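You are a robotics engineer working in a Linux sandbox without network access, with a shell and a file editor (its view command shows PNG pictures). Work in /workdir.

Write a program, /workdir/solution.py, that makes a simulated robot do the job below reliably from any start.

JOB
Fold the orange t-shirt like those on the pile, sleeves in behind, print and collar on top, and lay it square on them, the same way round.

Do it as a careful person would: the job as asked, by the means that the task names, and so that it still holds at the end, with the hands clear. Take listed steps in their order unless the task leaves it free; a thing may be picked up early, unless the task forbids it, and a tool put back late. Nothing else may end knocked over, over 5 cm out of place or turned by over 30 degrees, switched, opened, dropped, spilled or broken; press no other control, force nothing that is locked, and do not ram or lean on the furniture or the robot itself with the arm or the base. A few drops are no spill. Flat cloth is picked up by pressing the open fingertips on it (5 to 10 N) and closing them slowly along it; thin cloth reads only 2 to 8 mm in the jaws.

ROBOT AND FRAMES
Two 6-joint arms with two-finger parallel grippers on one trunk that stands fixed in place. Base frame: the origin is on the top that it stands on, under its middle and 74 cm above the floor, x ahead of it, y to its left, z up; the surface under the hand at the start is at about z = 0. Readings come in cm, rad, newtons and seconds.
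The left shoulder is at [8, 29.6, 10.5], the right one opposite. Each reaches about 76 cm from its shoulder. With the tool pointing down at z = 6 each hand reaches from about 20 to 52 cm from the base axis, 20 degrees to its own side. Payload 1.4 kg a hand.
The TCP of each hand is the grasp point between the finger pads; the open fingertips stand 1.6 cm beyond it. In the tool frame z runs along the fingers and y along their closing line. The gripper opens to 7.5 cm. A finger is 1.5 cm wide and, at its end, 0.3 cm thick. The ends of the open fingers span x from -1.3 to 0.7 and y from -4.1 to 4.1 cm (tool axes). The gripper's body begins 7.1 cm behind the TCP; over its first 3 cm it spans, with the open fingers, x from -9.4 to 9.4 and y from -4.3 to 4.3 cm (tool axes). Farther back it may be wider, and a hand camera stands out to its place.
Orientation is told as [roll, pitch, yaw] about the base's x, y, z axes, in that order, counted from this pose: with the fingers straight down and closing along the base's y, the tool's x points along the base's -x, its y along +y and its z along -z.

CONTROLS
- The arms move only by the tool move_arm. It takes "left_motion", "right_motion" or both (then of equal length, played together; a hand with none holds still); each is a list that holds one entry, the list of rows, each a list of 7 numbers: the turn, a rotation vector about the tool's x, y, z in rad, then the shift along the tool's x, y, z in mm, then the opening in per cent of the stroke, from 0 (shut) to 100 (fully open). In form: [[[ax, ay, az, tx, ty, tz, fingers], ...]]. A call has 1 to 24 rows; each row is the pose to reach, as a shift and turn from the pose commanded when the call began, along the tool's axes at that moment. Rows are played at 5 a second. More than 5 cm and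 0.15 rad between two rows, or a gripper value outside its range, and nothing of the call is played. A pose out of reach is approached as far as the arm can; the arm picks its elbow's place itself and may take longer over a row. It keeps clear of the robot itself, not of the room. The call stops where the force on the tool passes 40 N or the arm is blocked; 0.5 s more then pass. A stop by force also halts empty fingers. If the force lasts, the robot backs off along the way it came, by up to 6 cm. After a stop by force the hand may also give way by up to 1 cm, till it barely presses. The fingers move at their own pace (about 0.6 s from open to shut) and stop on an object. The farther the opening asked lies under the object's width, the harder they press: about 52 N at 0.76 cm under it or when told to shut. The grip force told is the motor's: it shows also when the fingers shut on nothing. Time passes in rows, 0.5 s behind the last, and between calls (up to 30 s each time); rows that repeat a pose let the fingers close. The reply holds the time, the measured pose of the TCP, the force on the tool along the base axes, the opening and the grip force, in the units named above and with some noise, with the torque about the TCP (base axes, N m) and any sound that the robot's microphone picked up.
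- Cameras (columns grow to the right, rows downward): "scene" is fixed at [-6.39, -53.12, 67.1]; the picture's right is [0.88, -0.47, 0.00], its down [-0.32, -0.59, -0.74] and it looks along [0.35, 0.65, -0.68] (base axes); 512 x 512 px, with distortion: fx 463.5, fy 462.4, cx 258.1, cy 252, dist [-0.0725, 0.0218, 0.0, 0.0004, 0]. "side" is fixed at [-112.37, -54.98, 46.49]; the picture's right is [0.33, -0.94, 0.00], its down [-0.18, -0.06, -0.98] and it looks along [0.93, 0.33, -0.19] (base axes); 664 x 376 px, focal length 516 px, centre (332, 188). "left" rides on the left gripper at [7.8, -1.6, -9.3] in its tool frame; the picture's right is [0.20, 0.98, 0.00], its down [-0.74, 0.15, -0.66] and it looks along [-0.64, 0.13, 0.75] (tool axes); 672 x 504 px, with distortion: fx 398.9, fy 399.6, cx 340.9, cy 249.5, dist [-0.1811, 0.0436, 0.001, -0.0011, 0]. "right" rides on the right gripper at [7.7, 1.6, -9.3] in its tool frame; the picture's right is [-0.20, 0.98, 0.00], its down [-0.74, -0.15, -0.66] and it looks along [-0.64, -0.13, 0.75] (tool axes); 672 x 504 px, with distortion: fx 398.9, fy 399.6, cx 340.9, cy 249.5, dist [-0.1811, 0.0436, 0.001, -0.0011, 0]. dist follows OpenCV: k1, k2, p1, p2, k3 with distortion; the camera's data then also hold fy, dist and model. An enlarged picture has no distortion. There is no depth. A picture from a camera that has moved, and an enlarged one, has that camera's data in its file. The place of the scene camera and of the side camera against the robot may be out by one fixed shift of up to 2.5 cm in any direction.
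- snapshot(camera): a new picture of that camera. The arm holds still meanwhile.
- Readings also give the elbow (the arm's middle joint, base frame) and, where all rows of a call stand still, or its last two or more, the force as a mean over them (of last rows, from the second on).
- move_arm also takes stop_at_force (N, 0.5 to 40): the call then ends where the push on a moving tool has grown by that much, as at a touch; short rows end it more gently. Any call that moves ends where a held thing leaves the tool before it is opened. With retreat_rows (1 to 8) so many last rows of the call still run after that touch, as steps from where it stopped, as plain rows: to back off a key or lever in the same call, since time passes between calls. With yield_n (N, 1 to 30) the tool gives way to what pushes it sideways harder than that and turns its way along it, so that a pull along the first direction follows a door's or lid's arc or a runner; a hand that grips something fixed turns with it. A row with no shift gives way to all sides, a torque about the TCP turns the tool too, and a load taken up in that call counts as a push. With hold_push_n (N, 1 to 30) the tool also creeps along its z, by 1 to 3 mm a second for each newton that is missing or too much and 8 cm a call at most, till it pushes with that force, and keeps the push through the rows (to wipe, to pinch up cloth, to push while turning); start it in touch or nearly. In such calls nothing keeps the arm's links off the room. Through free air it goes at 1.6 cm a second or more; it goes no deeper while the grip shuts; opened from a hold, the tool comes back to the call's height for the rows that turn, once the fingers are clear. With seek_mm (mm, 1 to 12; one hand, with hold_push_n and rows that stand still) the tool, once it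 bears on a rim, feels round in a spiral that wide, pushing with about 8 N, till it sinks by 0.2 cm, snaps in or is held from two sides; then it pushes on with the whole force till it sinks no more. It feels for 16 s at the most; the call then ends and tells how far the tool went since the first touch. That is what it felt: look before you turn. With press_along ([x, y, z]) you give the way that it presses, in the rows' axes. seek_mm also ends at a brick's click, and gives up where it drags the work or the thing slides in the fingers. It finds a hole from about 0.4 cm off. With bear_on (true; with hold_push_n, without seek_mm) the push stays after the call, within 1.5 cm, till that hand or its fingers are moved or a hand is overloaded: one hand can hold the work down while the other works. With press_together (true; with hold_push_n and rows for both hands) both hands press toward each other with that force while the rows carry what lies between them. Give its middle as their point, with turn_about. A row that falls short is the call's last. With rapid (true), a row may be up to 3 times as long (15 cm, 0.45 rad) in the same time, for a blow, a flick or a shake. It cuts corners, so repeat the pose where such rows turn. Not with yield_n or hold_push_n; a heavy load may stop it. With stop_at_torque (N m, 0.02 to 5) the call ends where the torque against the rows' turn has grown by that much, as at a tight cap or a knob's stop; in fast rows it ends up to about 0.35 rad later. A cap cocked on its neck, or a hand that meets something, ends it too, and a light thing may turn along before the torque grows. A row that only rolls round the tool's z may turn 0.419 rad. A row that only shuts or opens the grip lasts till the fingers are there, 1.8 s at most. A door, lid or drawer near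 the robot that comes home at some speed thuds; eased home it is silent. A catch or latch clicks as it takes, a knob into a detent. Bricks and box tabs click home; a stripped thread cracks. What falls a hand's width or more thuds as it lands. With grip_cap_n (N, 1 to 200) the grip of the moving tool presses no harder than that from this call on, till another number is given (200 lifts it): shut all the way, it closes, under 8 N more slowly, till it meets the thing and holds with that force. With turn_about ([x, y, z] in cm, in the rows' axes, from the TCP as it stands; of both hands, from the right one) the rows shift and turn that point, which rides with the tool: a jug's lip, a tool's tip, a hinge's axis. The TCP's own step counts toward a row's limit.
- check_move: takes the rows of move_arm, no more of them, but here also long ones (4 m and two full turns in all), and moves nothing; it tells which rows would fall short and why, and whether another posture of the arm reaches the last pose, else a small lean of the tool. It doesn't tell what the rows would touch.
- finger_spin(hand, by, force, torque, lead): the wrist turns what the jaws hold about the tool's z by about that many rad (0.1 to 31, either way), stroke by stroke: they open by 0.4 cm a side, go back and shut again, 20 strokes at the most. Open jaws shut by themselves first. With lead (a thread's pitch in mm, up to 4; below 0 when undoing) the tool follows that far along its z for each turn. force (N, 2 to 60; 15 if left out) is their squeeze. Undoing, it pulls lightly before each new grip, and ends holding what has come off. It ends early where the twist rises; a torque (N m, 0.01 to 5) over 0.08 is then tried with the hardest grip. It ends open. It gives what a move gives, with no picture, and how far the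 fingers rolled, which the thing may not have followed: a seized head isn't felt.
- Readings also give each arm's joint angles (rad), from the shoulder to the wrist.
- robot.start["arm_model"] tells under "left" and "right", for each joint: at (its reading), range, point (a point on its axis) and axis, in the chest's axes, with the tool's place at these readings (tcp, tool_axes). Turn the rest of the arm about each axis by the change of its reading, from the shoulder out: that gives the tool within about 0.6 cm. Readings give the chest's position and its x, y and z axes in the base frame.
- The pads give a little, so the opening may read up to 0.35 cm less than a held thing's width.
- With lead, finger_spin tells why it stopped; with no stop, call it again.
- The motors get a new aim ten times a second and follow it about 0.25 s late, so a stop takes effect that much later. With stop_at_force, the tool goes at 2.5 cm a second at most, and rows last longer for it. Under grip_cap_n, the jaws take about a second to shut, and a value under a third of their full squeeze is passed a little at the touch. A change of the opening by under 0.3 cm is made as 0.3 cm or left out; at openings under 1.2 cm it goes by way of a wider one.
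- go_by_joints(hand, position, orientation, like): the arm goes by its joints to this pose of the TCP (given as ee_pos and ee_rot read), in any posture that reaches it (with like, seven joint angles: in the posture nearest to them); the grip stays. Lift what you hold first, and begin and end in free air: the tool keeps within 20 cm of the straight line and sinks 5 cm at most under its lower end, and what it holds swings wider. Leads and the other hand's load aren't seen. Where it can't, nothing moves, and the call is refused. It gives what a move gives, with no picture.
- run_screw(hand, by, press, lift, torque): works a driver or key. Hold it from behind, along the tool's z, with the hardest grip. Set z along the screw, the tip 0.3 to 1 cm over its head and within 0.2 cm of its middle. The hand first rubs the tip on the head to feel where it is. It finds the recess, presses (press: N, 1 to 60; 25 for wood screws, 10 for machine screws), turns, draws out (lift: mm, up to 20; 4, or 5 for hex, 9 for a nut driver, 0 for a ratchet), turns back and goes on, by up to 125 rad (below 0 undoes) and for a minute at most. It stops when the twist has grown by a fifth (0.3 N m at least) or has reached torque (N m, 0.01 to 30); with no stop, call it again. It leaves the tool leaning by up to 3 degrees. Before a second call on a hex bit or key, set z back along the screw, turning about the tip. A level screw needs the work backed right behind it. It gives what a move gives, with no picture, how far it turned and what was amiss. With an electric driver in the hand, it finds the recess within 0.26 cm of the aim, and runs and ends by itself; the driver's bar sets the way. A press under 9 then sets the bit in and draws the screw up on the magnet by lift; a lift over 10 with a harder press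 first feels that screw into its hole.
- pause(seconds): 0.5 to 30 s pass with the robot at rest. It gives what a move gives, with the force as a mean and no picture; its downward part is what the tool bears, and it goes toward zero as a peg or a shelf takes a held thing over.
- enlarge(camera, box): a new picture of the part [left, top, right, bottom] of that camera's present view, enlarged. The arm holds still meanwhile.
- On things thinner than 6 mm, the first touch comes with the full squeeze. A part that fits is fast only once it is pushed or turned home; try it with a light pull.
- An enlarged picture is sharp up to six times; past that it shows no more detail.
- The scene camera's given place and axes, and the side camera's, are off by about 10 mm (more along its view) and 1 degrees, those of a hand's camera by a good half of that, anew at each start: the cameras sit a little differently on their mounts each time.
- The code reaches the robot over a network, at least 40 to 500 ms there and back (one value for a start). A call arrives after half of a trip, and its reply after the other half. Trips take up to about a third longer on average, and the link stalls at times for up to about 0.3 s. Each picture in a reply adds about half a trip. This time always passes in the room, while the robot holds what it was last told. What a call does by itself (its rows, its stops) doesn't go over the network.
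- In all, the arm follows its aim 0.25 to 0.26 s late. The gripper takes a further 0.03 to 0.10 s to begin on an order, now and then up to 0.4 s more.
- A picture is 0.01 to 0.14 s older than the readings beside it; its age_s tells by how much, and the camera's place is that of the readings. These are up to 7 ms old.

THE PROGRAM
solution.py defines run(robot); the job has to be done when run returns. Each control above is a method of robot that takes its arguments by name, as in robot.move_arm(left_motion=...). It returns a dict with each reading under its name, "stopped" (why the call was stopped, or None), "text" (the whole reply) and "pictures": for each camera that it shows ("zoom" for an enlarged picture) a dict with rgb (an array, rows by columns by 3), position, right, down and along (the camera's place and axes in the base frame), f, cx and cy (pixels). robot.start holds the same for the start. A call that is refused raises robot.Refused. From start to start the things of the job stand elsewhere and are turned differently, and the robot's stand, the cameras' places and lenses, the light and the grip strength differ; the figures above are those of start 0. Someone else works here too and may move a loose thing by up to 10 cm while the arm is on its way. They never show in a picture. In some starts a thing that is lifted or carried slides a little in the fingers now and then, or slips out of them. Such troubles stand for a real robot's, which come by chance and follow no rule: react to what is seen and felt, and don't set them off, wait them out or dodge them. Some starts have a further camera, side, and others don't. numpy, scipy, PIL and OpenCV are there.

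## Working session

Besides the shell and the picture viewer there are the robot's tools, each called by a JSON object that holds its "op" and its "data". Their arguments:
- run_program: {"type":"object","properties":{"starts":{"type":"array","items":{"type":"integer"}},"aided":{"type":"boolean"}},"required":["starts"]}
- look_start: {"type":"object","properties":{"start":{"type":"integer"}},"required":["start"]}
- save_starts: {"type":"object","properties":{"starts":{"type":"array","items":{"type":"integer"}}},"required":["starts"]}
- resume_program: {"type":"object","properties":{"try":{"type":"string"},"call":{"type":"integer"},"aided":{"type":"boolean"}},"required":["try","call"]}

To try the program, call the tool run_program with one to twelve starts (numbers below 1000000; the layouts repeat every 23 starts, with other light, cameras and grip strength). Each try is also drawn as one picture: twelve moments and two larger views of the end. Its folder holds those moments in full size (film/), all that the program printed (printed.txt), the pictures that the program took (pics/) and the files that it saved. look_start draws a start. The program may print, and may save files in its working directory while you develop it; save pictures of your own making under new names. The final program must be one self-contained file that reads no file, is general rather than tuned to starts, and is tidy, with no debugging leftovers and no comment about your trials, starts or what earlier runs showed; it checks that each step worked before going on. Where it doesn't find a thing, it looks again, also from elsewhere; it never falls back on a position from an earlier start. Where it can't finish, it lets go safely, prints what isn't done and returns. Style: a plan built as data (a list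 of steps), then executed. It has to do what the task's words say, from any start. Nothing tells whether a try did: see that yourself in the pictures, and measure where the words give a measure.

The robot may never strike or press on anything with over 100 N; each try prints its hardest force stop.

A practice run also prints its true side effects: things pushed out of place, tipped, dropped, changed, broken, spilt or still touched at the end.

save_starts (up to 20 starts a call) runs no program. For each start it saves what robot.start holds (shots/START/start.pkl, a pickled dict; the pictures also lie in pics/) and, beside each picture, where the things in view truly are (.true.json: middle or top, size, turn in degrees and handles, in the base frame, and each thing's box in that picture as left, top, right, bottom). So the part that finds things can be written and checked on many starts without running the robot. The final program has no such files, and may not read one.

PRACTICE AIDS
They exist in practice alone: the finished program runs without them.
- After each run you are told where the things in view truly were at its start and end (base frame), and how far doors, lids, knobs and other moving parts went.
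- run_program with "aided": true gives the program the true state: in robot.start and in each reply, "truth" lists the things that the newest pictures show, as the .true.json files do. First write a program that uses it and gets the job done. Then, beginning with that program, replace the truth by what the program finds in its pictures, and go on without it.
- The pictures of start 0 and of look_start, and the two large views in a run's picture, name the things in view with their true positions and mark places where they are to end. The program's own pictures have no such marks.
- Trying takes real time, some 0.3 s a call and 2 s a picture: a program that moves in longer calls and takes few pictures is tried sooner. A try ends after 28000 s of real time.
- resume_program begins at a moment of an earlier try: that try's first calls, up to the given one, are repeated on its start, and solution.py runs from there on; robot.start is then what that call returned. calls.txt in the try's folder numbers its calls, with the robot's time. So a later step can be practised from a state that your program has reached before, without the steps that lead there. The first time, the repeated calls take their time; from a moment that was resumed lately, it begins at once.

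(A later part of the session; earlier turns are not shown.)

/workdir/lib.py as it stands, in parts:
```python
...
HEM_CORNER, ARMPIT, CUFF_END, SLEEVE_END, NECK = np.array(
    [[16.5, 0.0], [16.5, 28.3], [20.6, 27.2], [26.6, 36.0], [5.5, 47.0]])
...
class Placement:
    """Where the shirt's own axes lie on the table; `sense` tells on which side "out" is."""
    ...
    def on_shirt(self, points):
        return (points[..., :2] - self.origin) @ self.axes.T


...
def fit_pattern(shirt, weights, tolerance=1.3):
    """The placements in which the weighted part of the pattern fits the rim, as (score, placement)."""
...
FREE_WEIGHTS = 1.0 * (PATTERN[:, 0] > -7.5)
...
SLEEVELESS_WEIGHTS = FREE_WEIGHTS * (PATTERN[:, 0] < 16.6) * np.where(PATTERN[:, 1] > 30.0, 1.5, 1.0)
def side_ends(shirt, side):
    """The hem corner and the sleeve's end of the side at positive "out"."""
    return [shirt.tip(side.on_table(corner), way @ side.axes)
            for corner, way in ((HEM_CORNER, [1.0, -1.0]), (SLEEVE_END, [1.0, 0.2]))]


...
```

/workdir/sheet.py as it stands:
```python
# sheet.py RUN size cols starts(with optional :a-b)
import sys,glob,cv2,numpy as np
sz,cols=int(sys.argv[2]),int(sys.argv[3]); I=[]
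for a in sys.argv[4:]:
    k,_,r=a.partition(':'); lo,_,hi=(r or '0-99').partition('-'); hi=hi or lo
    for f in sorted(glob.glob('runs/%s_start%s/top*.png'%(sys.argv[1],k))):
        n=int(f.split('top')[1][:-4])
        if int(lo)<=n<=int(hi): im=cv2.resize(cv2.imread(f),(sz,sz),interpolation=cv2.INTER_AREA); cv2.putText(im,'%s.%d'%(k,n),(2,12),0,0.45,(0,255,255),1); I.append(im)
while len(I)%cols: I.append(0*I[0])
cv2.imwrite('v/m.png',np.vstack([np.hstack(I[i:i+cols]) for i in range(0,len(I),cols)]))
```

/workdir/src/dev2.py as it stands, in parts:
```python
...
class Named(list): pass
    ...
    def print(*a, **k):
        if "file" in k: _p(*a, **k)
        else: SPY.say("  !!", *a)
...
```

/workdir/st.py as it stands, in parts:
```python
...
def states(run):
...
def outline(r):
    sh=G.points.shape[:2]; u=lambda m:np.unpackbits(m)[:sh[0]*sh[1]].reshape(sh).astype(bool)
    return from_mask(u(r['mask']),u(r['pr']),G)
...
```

View /workdir/v/m.png

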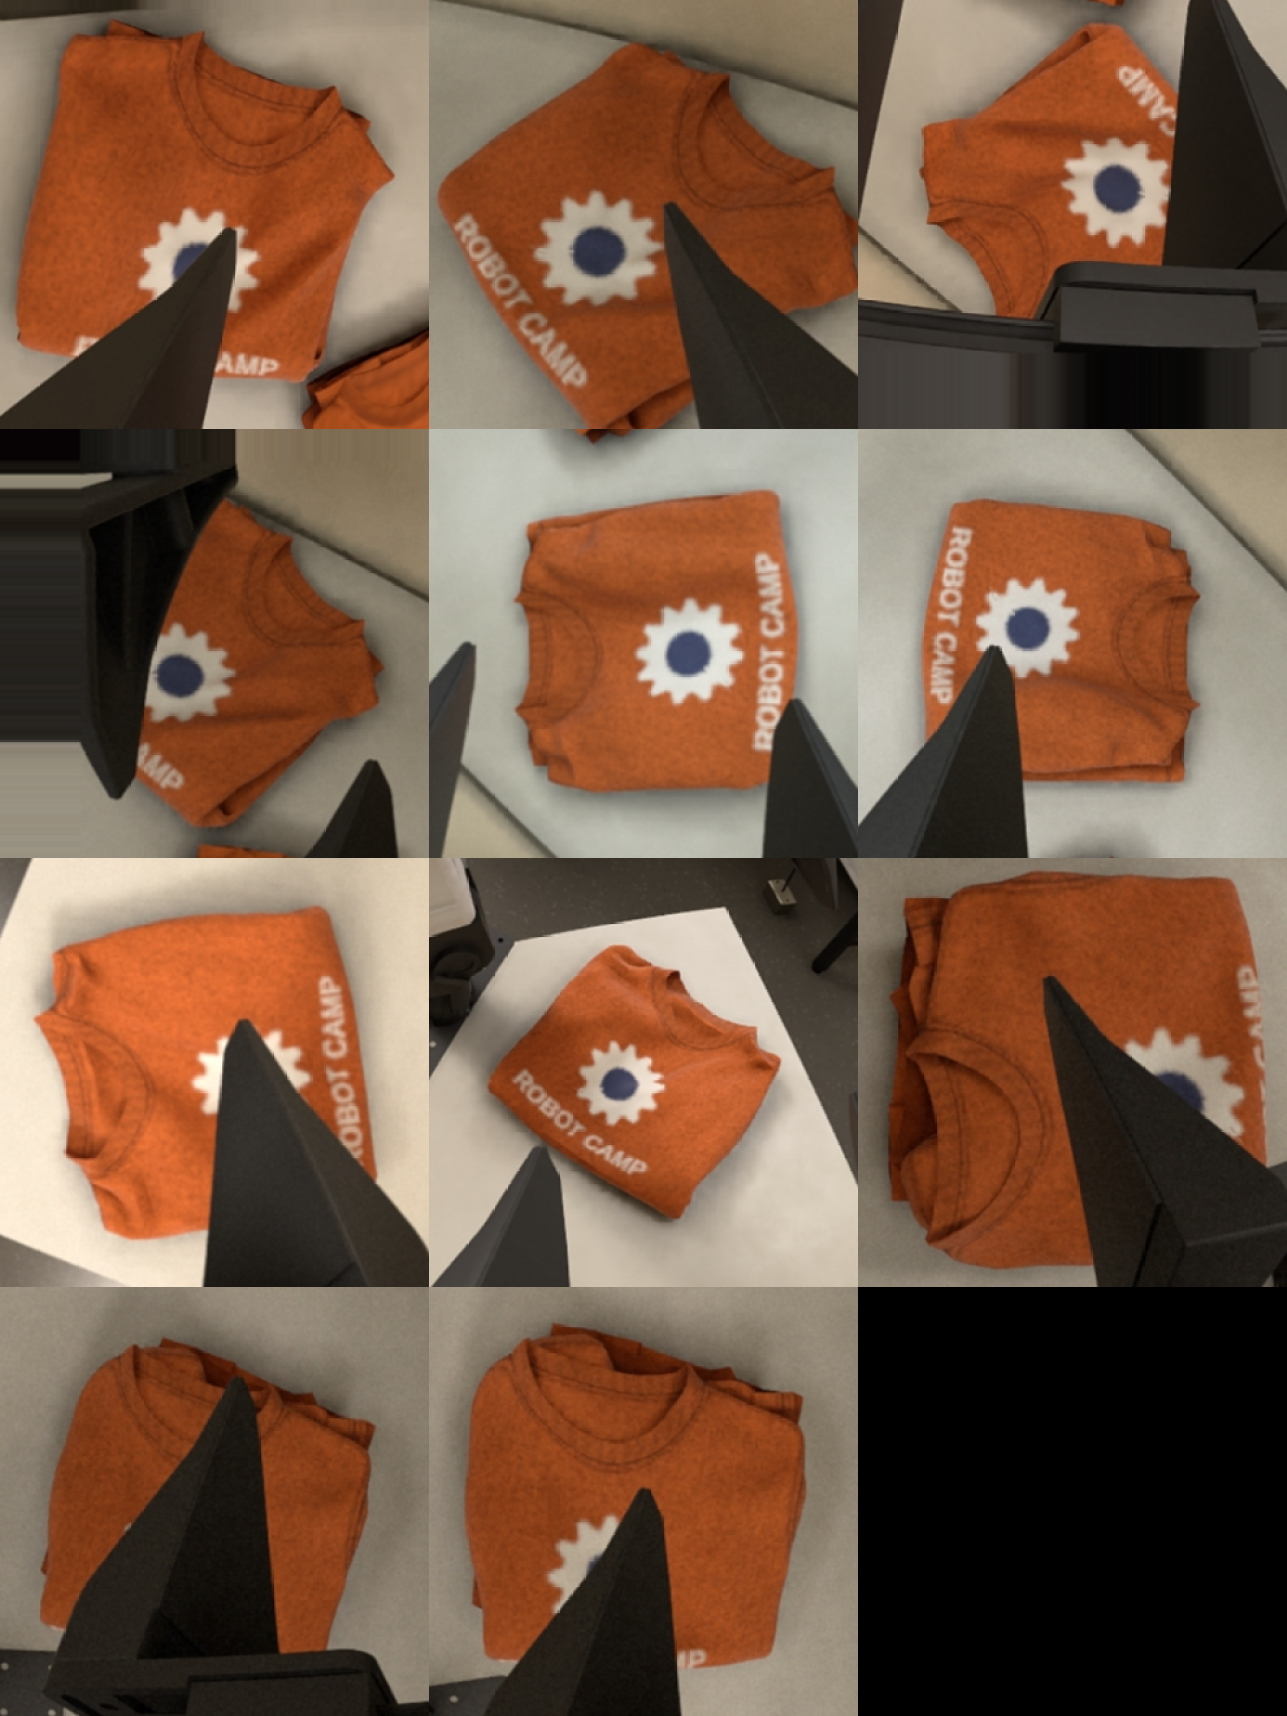

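```bash
cd /workdir && rm -f v/m.png; python3 sheet.py 038 250 6 102:4-15 98:3-14 101:4-11 92:9-12
```

```text
(no output)
```

View /workdir/v/m.png

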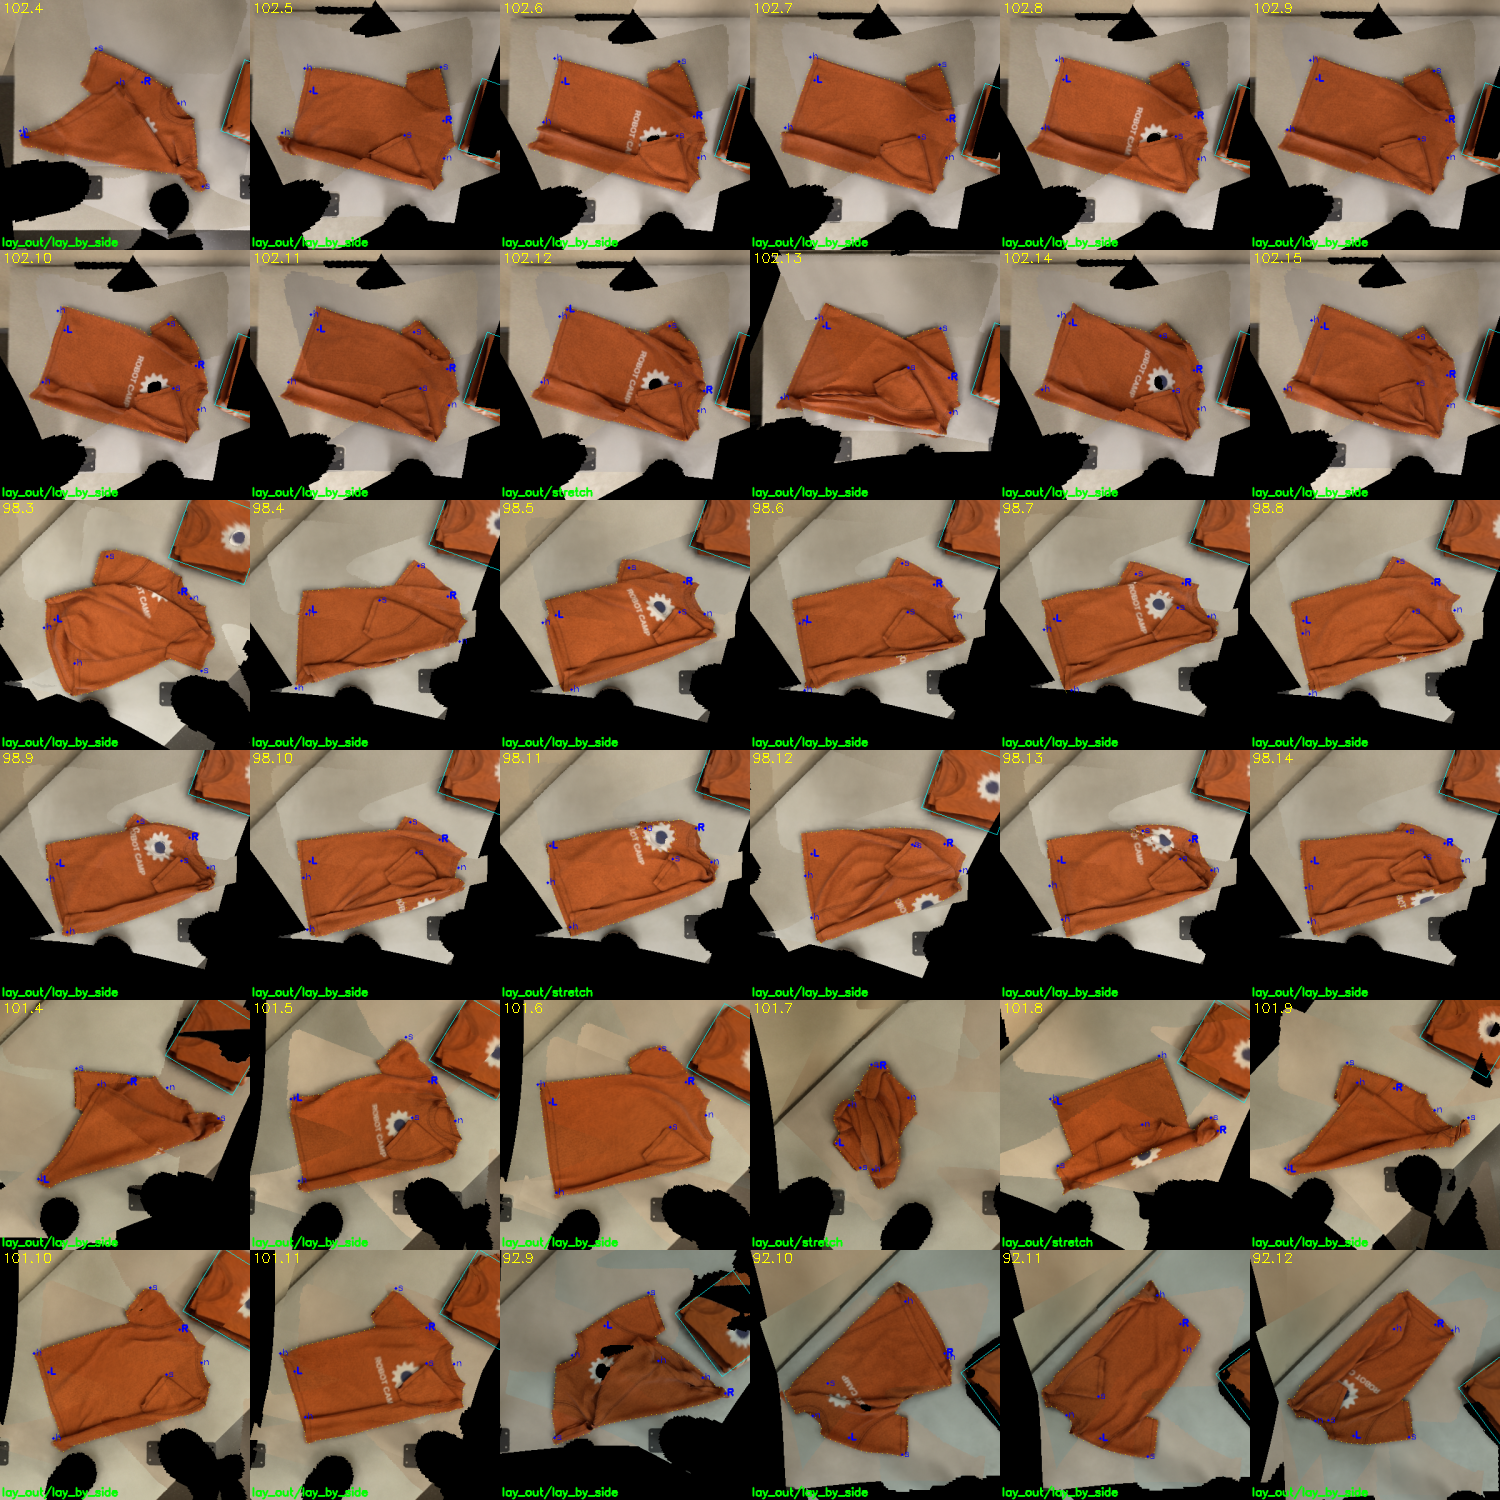

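```bash
cd /workdir && export OMP_NUM_THREADS=1; cat > u12.py <<'E'
from st import *
import sys
for r in states(sys.argv[1]):
    if not r['by'] or 'by_side' not in r['by']['name']: continue
    s=outline(r)
    if s.area<1150: continue
    score, side = fit_pattern(s, 0.25 * FREE_WEIGHTS + SLEEVELESS_WEIGHTS)[0]
    ends = side_ends(s, side); shape = Placement(side.origin, side.collar, -side.sense)
    out, up = shape.on_shirt(s.rim).T; f = (out > 3) & (up > 4) & (up < 39)
    if f.sum()<20: continue
    line = np.polyfit(up[f], out[f], 1); folds = np.polyval(line, [0,36]); t=r['truth']; oc=side.on_shirt(np.array(t['own_corners']))
    print(r['d'][9:],r['n'],'a%.0f p%.0f sc%.2f'%(s.area,s.print_area,score),'ends',np.linalg.norm(side.on_shirt(np.array(ends)) - [HEM_CORNER, SLEEVE_END], axis=1),'dev %.1f'%np.abs(out - np.polyval(line, up))[f].max(),'folds',folds,'true hem',np.sort(oc[:2,0]),'sl',np.sort(oc[2:,0]),'n%.1f'%side.on_shirt(np.array(t['neck']))[0],r['next']['name'][:4])
E
python3 u12.py 038; rm -f v/m.png; python3 sheet.py 038 250 6 92:13-18 106:16-19 97:2-15 93:3-5 93:11-13 108:3-6 113:6-7
```

```text
92 10 a1350 p30 sc0.54 ends [3.1 2.8] dev 0.2 folds [9.7 8.2] true hem [-1.9 18.2] sl [-2.  27.6] n1.3 lay_
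92 11 a1265 p0 sc0.66 ends [3.4 0.7] dev 0.9 folds [ 8.7 10.2] true hem [-3.6 12.6] sl [ 3.2 25.3] n-0.1 lay_
92 12 a1160 p41 sc0.78 ends [1.7 3.7] dev 0.7 folds [3.4 9.4] true hem [ 2.  15.8] sl [ 2.4 24. ] n-0.6 lay_
92 13 a1364 p0 sc0.72 ends [3.4 0.7] dev 0.4 folds [11.  10.5] true hem [-6.4 13.2] sl [ 3.3 25.1] n0.1 lay_
92 14 a1337 p22 sc0.64 ends [ 0.5 10.9] dev 5.0 folds [10.9 15.3] true hem [-9.  12.4] sl [-18.5   2. ] n6.4 lay_
92 15 a1173 p0 sc0.79 ends [1.7 6.1] dev 1.3 folds [7.9 9.8] true hem [-3.6  9.6] sl [ 3.4 20.7] n1.4 lay_
93 4 a1294 p0 sc0.75 ends [1.5 5.2] dev 0.4 folds [14.6  7.7] true hem [-12.5  10.7] sl [ 7.2 23.5] n3.5 lay_
93 5 a1226 p24 sc0.67 ends [1.4 6.6] dev 0.4 folds [10.2  7.5] true hem [-8.7 11.8] sl [ 7.8 16.9] n1.2 lay_
93 6 a1288 p0 sc0.77 ends [0.3 5.9] dev 0.4 folds [11.9  9. ] true hem [-10.   10.4] sl [ 5.1 21.9] n3.3 side
93 12 a1368 p76 sc0.80 ends [1.3 3.7] dev 1.5 folds [-1.2 19.6] true hem [ 7.8 15.6] sl [-21.8  21.6] n-1.6 lay_
93 13 a1380 p0 sc0.89 ends [1.4 1.1] dev 0.5 folds [11.5 11.2] true hem [-3.5 15.2] sl [ 2.1 25.7] n-0.1 -
95 6 a1374 p0 sc0.89 ends [1.2 1.2] dev 0.3 folds [10.4 11.7] true hem [-7.1 14.3] sl [-4.4 23.2] n-1.5 side
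97 4 a1317 p69 sc0.55 ends [2.2 9.3] dev 8.7 folds [ 7.4 19.6] true hem [-5.   5.8] sl [-23.   17.3] n-5.0 lay_
97 13 a1380 p0 sc0.75 ends [1.  2.8] dev 0.2 folds [15.2 10.3] true hem [-11.9  15.7] sl [ 1.9 26. ] n0.5 lay_
97 14 a1342 p0 sc0.73 ends [1.9 2.1] dev 0.4 folds [14.  10.2] true hem [-10.2  14.8] sl [ 2.  25.9] n0.4 lay_
97 15 a1284 p25 sc0.88 ends [0.2 2.3] dev 0.9 folds [9.3 9.2] true hem [-0.1 14.4] sl [ 4.9 24.1] n-1.5 lay_
97 16 a1308 p0 sc0.87 ends [0.5 2.8] dev 0.4 folds [10.9  9.9] true hem [-5.3 13. ] sl [ 2.6 23.5] n-0.0 -
98 5 a1197 p67 sc0.60 ends [2.3 7.3] dev 0.6 folds [10.5  8.1] true hem [-10.2  10.5] sl [ 3.7 19.6] n1.3 lay_
98 6 a1184 p0 sc0.80 ends [1.4 5.6] dev 2.1 folds [10.6  7.5] true hem [-10.4   8.8] sl [ 5.4 19.6] n1.4 lay_
98 7 a1155 p72 sc0.61 ends [1. 8.] dev 0.7 folds [10.3  7.3] true hem [-10.4   8.4] sl [ 5.1 17.5] n0.5 lay_
98 8 a1189 p0 sc0.79 ends [1.3 5.7] dev 1.9 folds [10.4  7.8] true hem [-10.8   6.6] sl [ 4.8 19.8] n2.1 lay_
101 5 a1371 p52 sc0.81 ends [1.9 1.2] dev 0.4 folds [12.  11.8] true hem [-8.  15.6] sl [ 2.8 25.9] n-0.8 lay_
101 6 a1523 p0 sc0.87 ends [0.1 3.4] dev 0.2 folds [16.8 13.2] true hem [-15.2  16.4] sl [-0.4 22.2] n1.7 lay_
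101 10 a1442 p0 sc0.89 ends [1.5 1.2] dev 0.5 folds [13.3 12.8] true hem [-9.8 15.2] sl [-0.1 25.4] n0.7 lay_
101 11 a1413 p49 sc0.88 ends [0.7 1.7] dev 0.4 folds [10.4 12.5] true hem [-2.8 17. ] sl [ 2.1 25.2] n-0.4 lay_
101 12 a1427 p0 sc0.87 ends [0.7 2.1] dev 0.6 folds [11.  12.4] true hem [-4.6 13.9] sl [ 0.8 24.6] n0.5 side
102 5 a1275 p0 sc0.82 ends [2.  1.8] dev 0.5 folds [10.8  9.2] true hem [-5.4 14.1] sl [ 3.6 25.4] n0.3 lay_
102 6 a1357 p32 sc0.86 ends [0.1 3.6] dev 0.6 folds [11.5 10.9] true hem [-2.3 16.3] sl [ 4.4 25.1] n-0.1 lay_
102 7 a1396 p0 sc0.91 ends [0.6 1.9] dev 0.5 folds [13.3 10.8] true hem [-6.1 15.5] sl [ 4.1 25.7] n1.2 lay_
102 8 a1404 p38 sc0.87 ends [0.2 3.6] dev 0.7 folds [13.2 11.5] true hem [-5.1 14.9] sl [ 3.9 24.4] n-0.3 lay_
102 9 a1365 p0 sc0.88 ends [0.3 3.8] dev 0.7 folds [12.8 10.5] true hem [-6.2 14.8] sl [ 3.4 23.5] n1.1 lay_
102 10 a1366 p42 sc0.85 ends [0.1 6. ] dev 0.6 folds [13.  11.3] true hem [-6.2 14.6] sl [ 3.  20.3] n-0.8 lay_
102 11 a1316 p0 sc0.84 ends [0.6 7.5] dev 0.6 folds [13.3 10.1] true hem [-7.4 13.3] sl [ 3.5 18.1] n1.7 lay_
102 12 a1295 p43 sc0.83 ends [0.3 6.7] dev 0.5 folds [12.8  9.7] true hem [-6.7 12.9] sl [ 5.  20.5] n-0.1 lay_
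102 14 a1252 p54 sc0.71 ends [2.9 8.5] dev 0.6 folds [11.5 10.1] true hem [-8.3 13.3] sl [ 2.9 16.7] n0.0 lay_
102 15 a1254 p0 sc0.80 ends [0.6 7.2] dev 0.6 folds [13.6  9. ] true hem [-10.6  10.6] sl [ 5.6 18. ] n3.1 lay_
102 16 a1182 p44 sc0.67 ends [0.8 7.9] dev 0.6 folds [12.2  8.4] true hem [-8.6 10.4] sl [ 6.1 13. ] n1.4 lay_
102 17 a1217 p0 sc0.77 ends [0.8 7.9] dev 1.9 folds [13.   8.8] true hem [-10.2   7.9] sl [ 6.4 19.5] n3.4 -
106 8 a1342 p0 sc0.80 ends [1.9 1.1] dev 0.2 folds [11.5 10.8] true hem [-10.9  14. ] sl [ 2.5 24.8] n0.1 lay_
106 9 a1319 p36 sc0.90 ends [1.4 1.8] dev 0.8 folds [ 8.5 11.2] true hem [-1.7 16.2] sl [ 3.6 24.9] n-0.6 lay_
106 10 a1405 p0 sc0.89 ends [0.3 2. ] dev 0.3 folds [11.1 12. ] true hem [-4.9 15.5] sl [ 2.1 24.5] n0.0 side
106 18 a1398 p0 sc0.82 ends [1.7 1.9] dev 0.5 folds [11.2 13.4] true hem [-10.   13.3] sl [ 1.1 25. ] n-2.0 lay_
106 19 a1389 p79 sc0.91 ends [0.9 2.6] dev 0.3 folds [ 8.4 13.1] true hem [-1.1 16.5] sl [-1.6 23.5] n-0.4 -
108 5 a1437 p0 sc0.56 ends [1.6 3.6] dev 10.8 folds [ 7.9 21.8] true hem [-7.5 19.4] sl [-27.   16.1] n-6.8 lay_
108 6 a1265 p87 sc0.68 ends [0.8 0.6] dev 0.8 folds [-4.8 17.4] true hem [ 9.7 13.3] sl [-17.7  23.8] n-2.0 lay_
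108 7 a1322 p0 sc0.88 ends [1.1 1.5] dev 0.4 folds [10.3  9.7] true hem [-7.5 12.9] sl [ 3.1 24.8] n0.2 side
113 9 a1350 p48 sc0.85 ends [0.6 1.7] dev 0.2 folds [ 9.  11.8] true hem [-3.2 13.6] sl [ 2.2 25. ] n-1.1 lay_
113 10 a1337 p0 sc0.91 ends [0.5 2.3] dev 0.4 folds [ 9.9 10.9] true hem [-1.9 14.6] sl [ 3.3 24.5] n0.6 side
301 4 a1258 p0 sc0.92 ends [1.2 0.5] dev 0.7 folds [9.8 8.1] true hem [-0.5 17.3] sl [ 6.  26.8] n1.1 side
301 16 a1545 p74 sc0.92 ends [0.9 0.4] dev 0.6 folds [17.5 14.4] true hem [-13.   17.7] sl [-5.8 27.7] n1.8 lay_
301 17 a1314 p0 sc0.89 ends [0.7 1.8] dev 0.7 folds [10.6  9.4] true hem [-2.3 18.1] sl [ 6.6 26.1] n0.8 -
```

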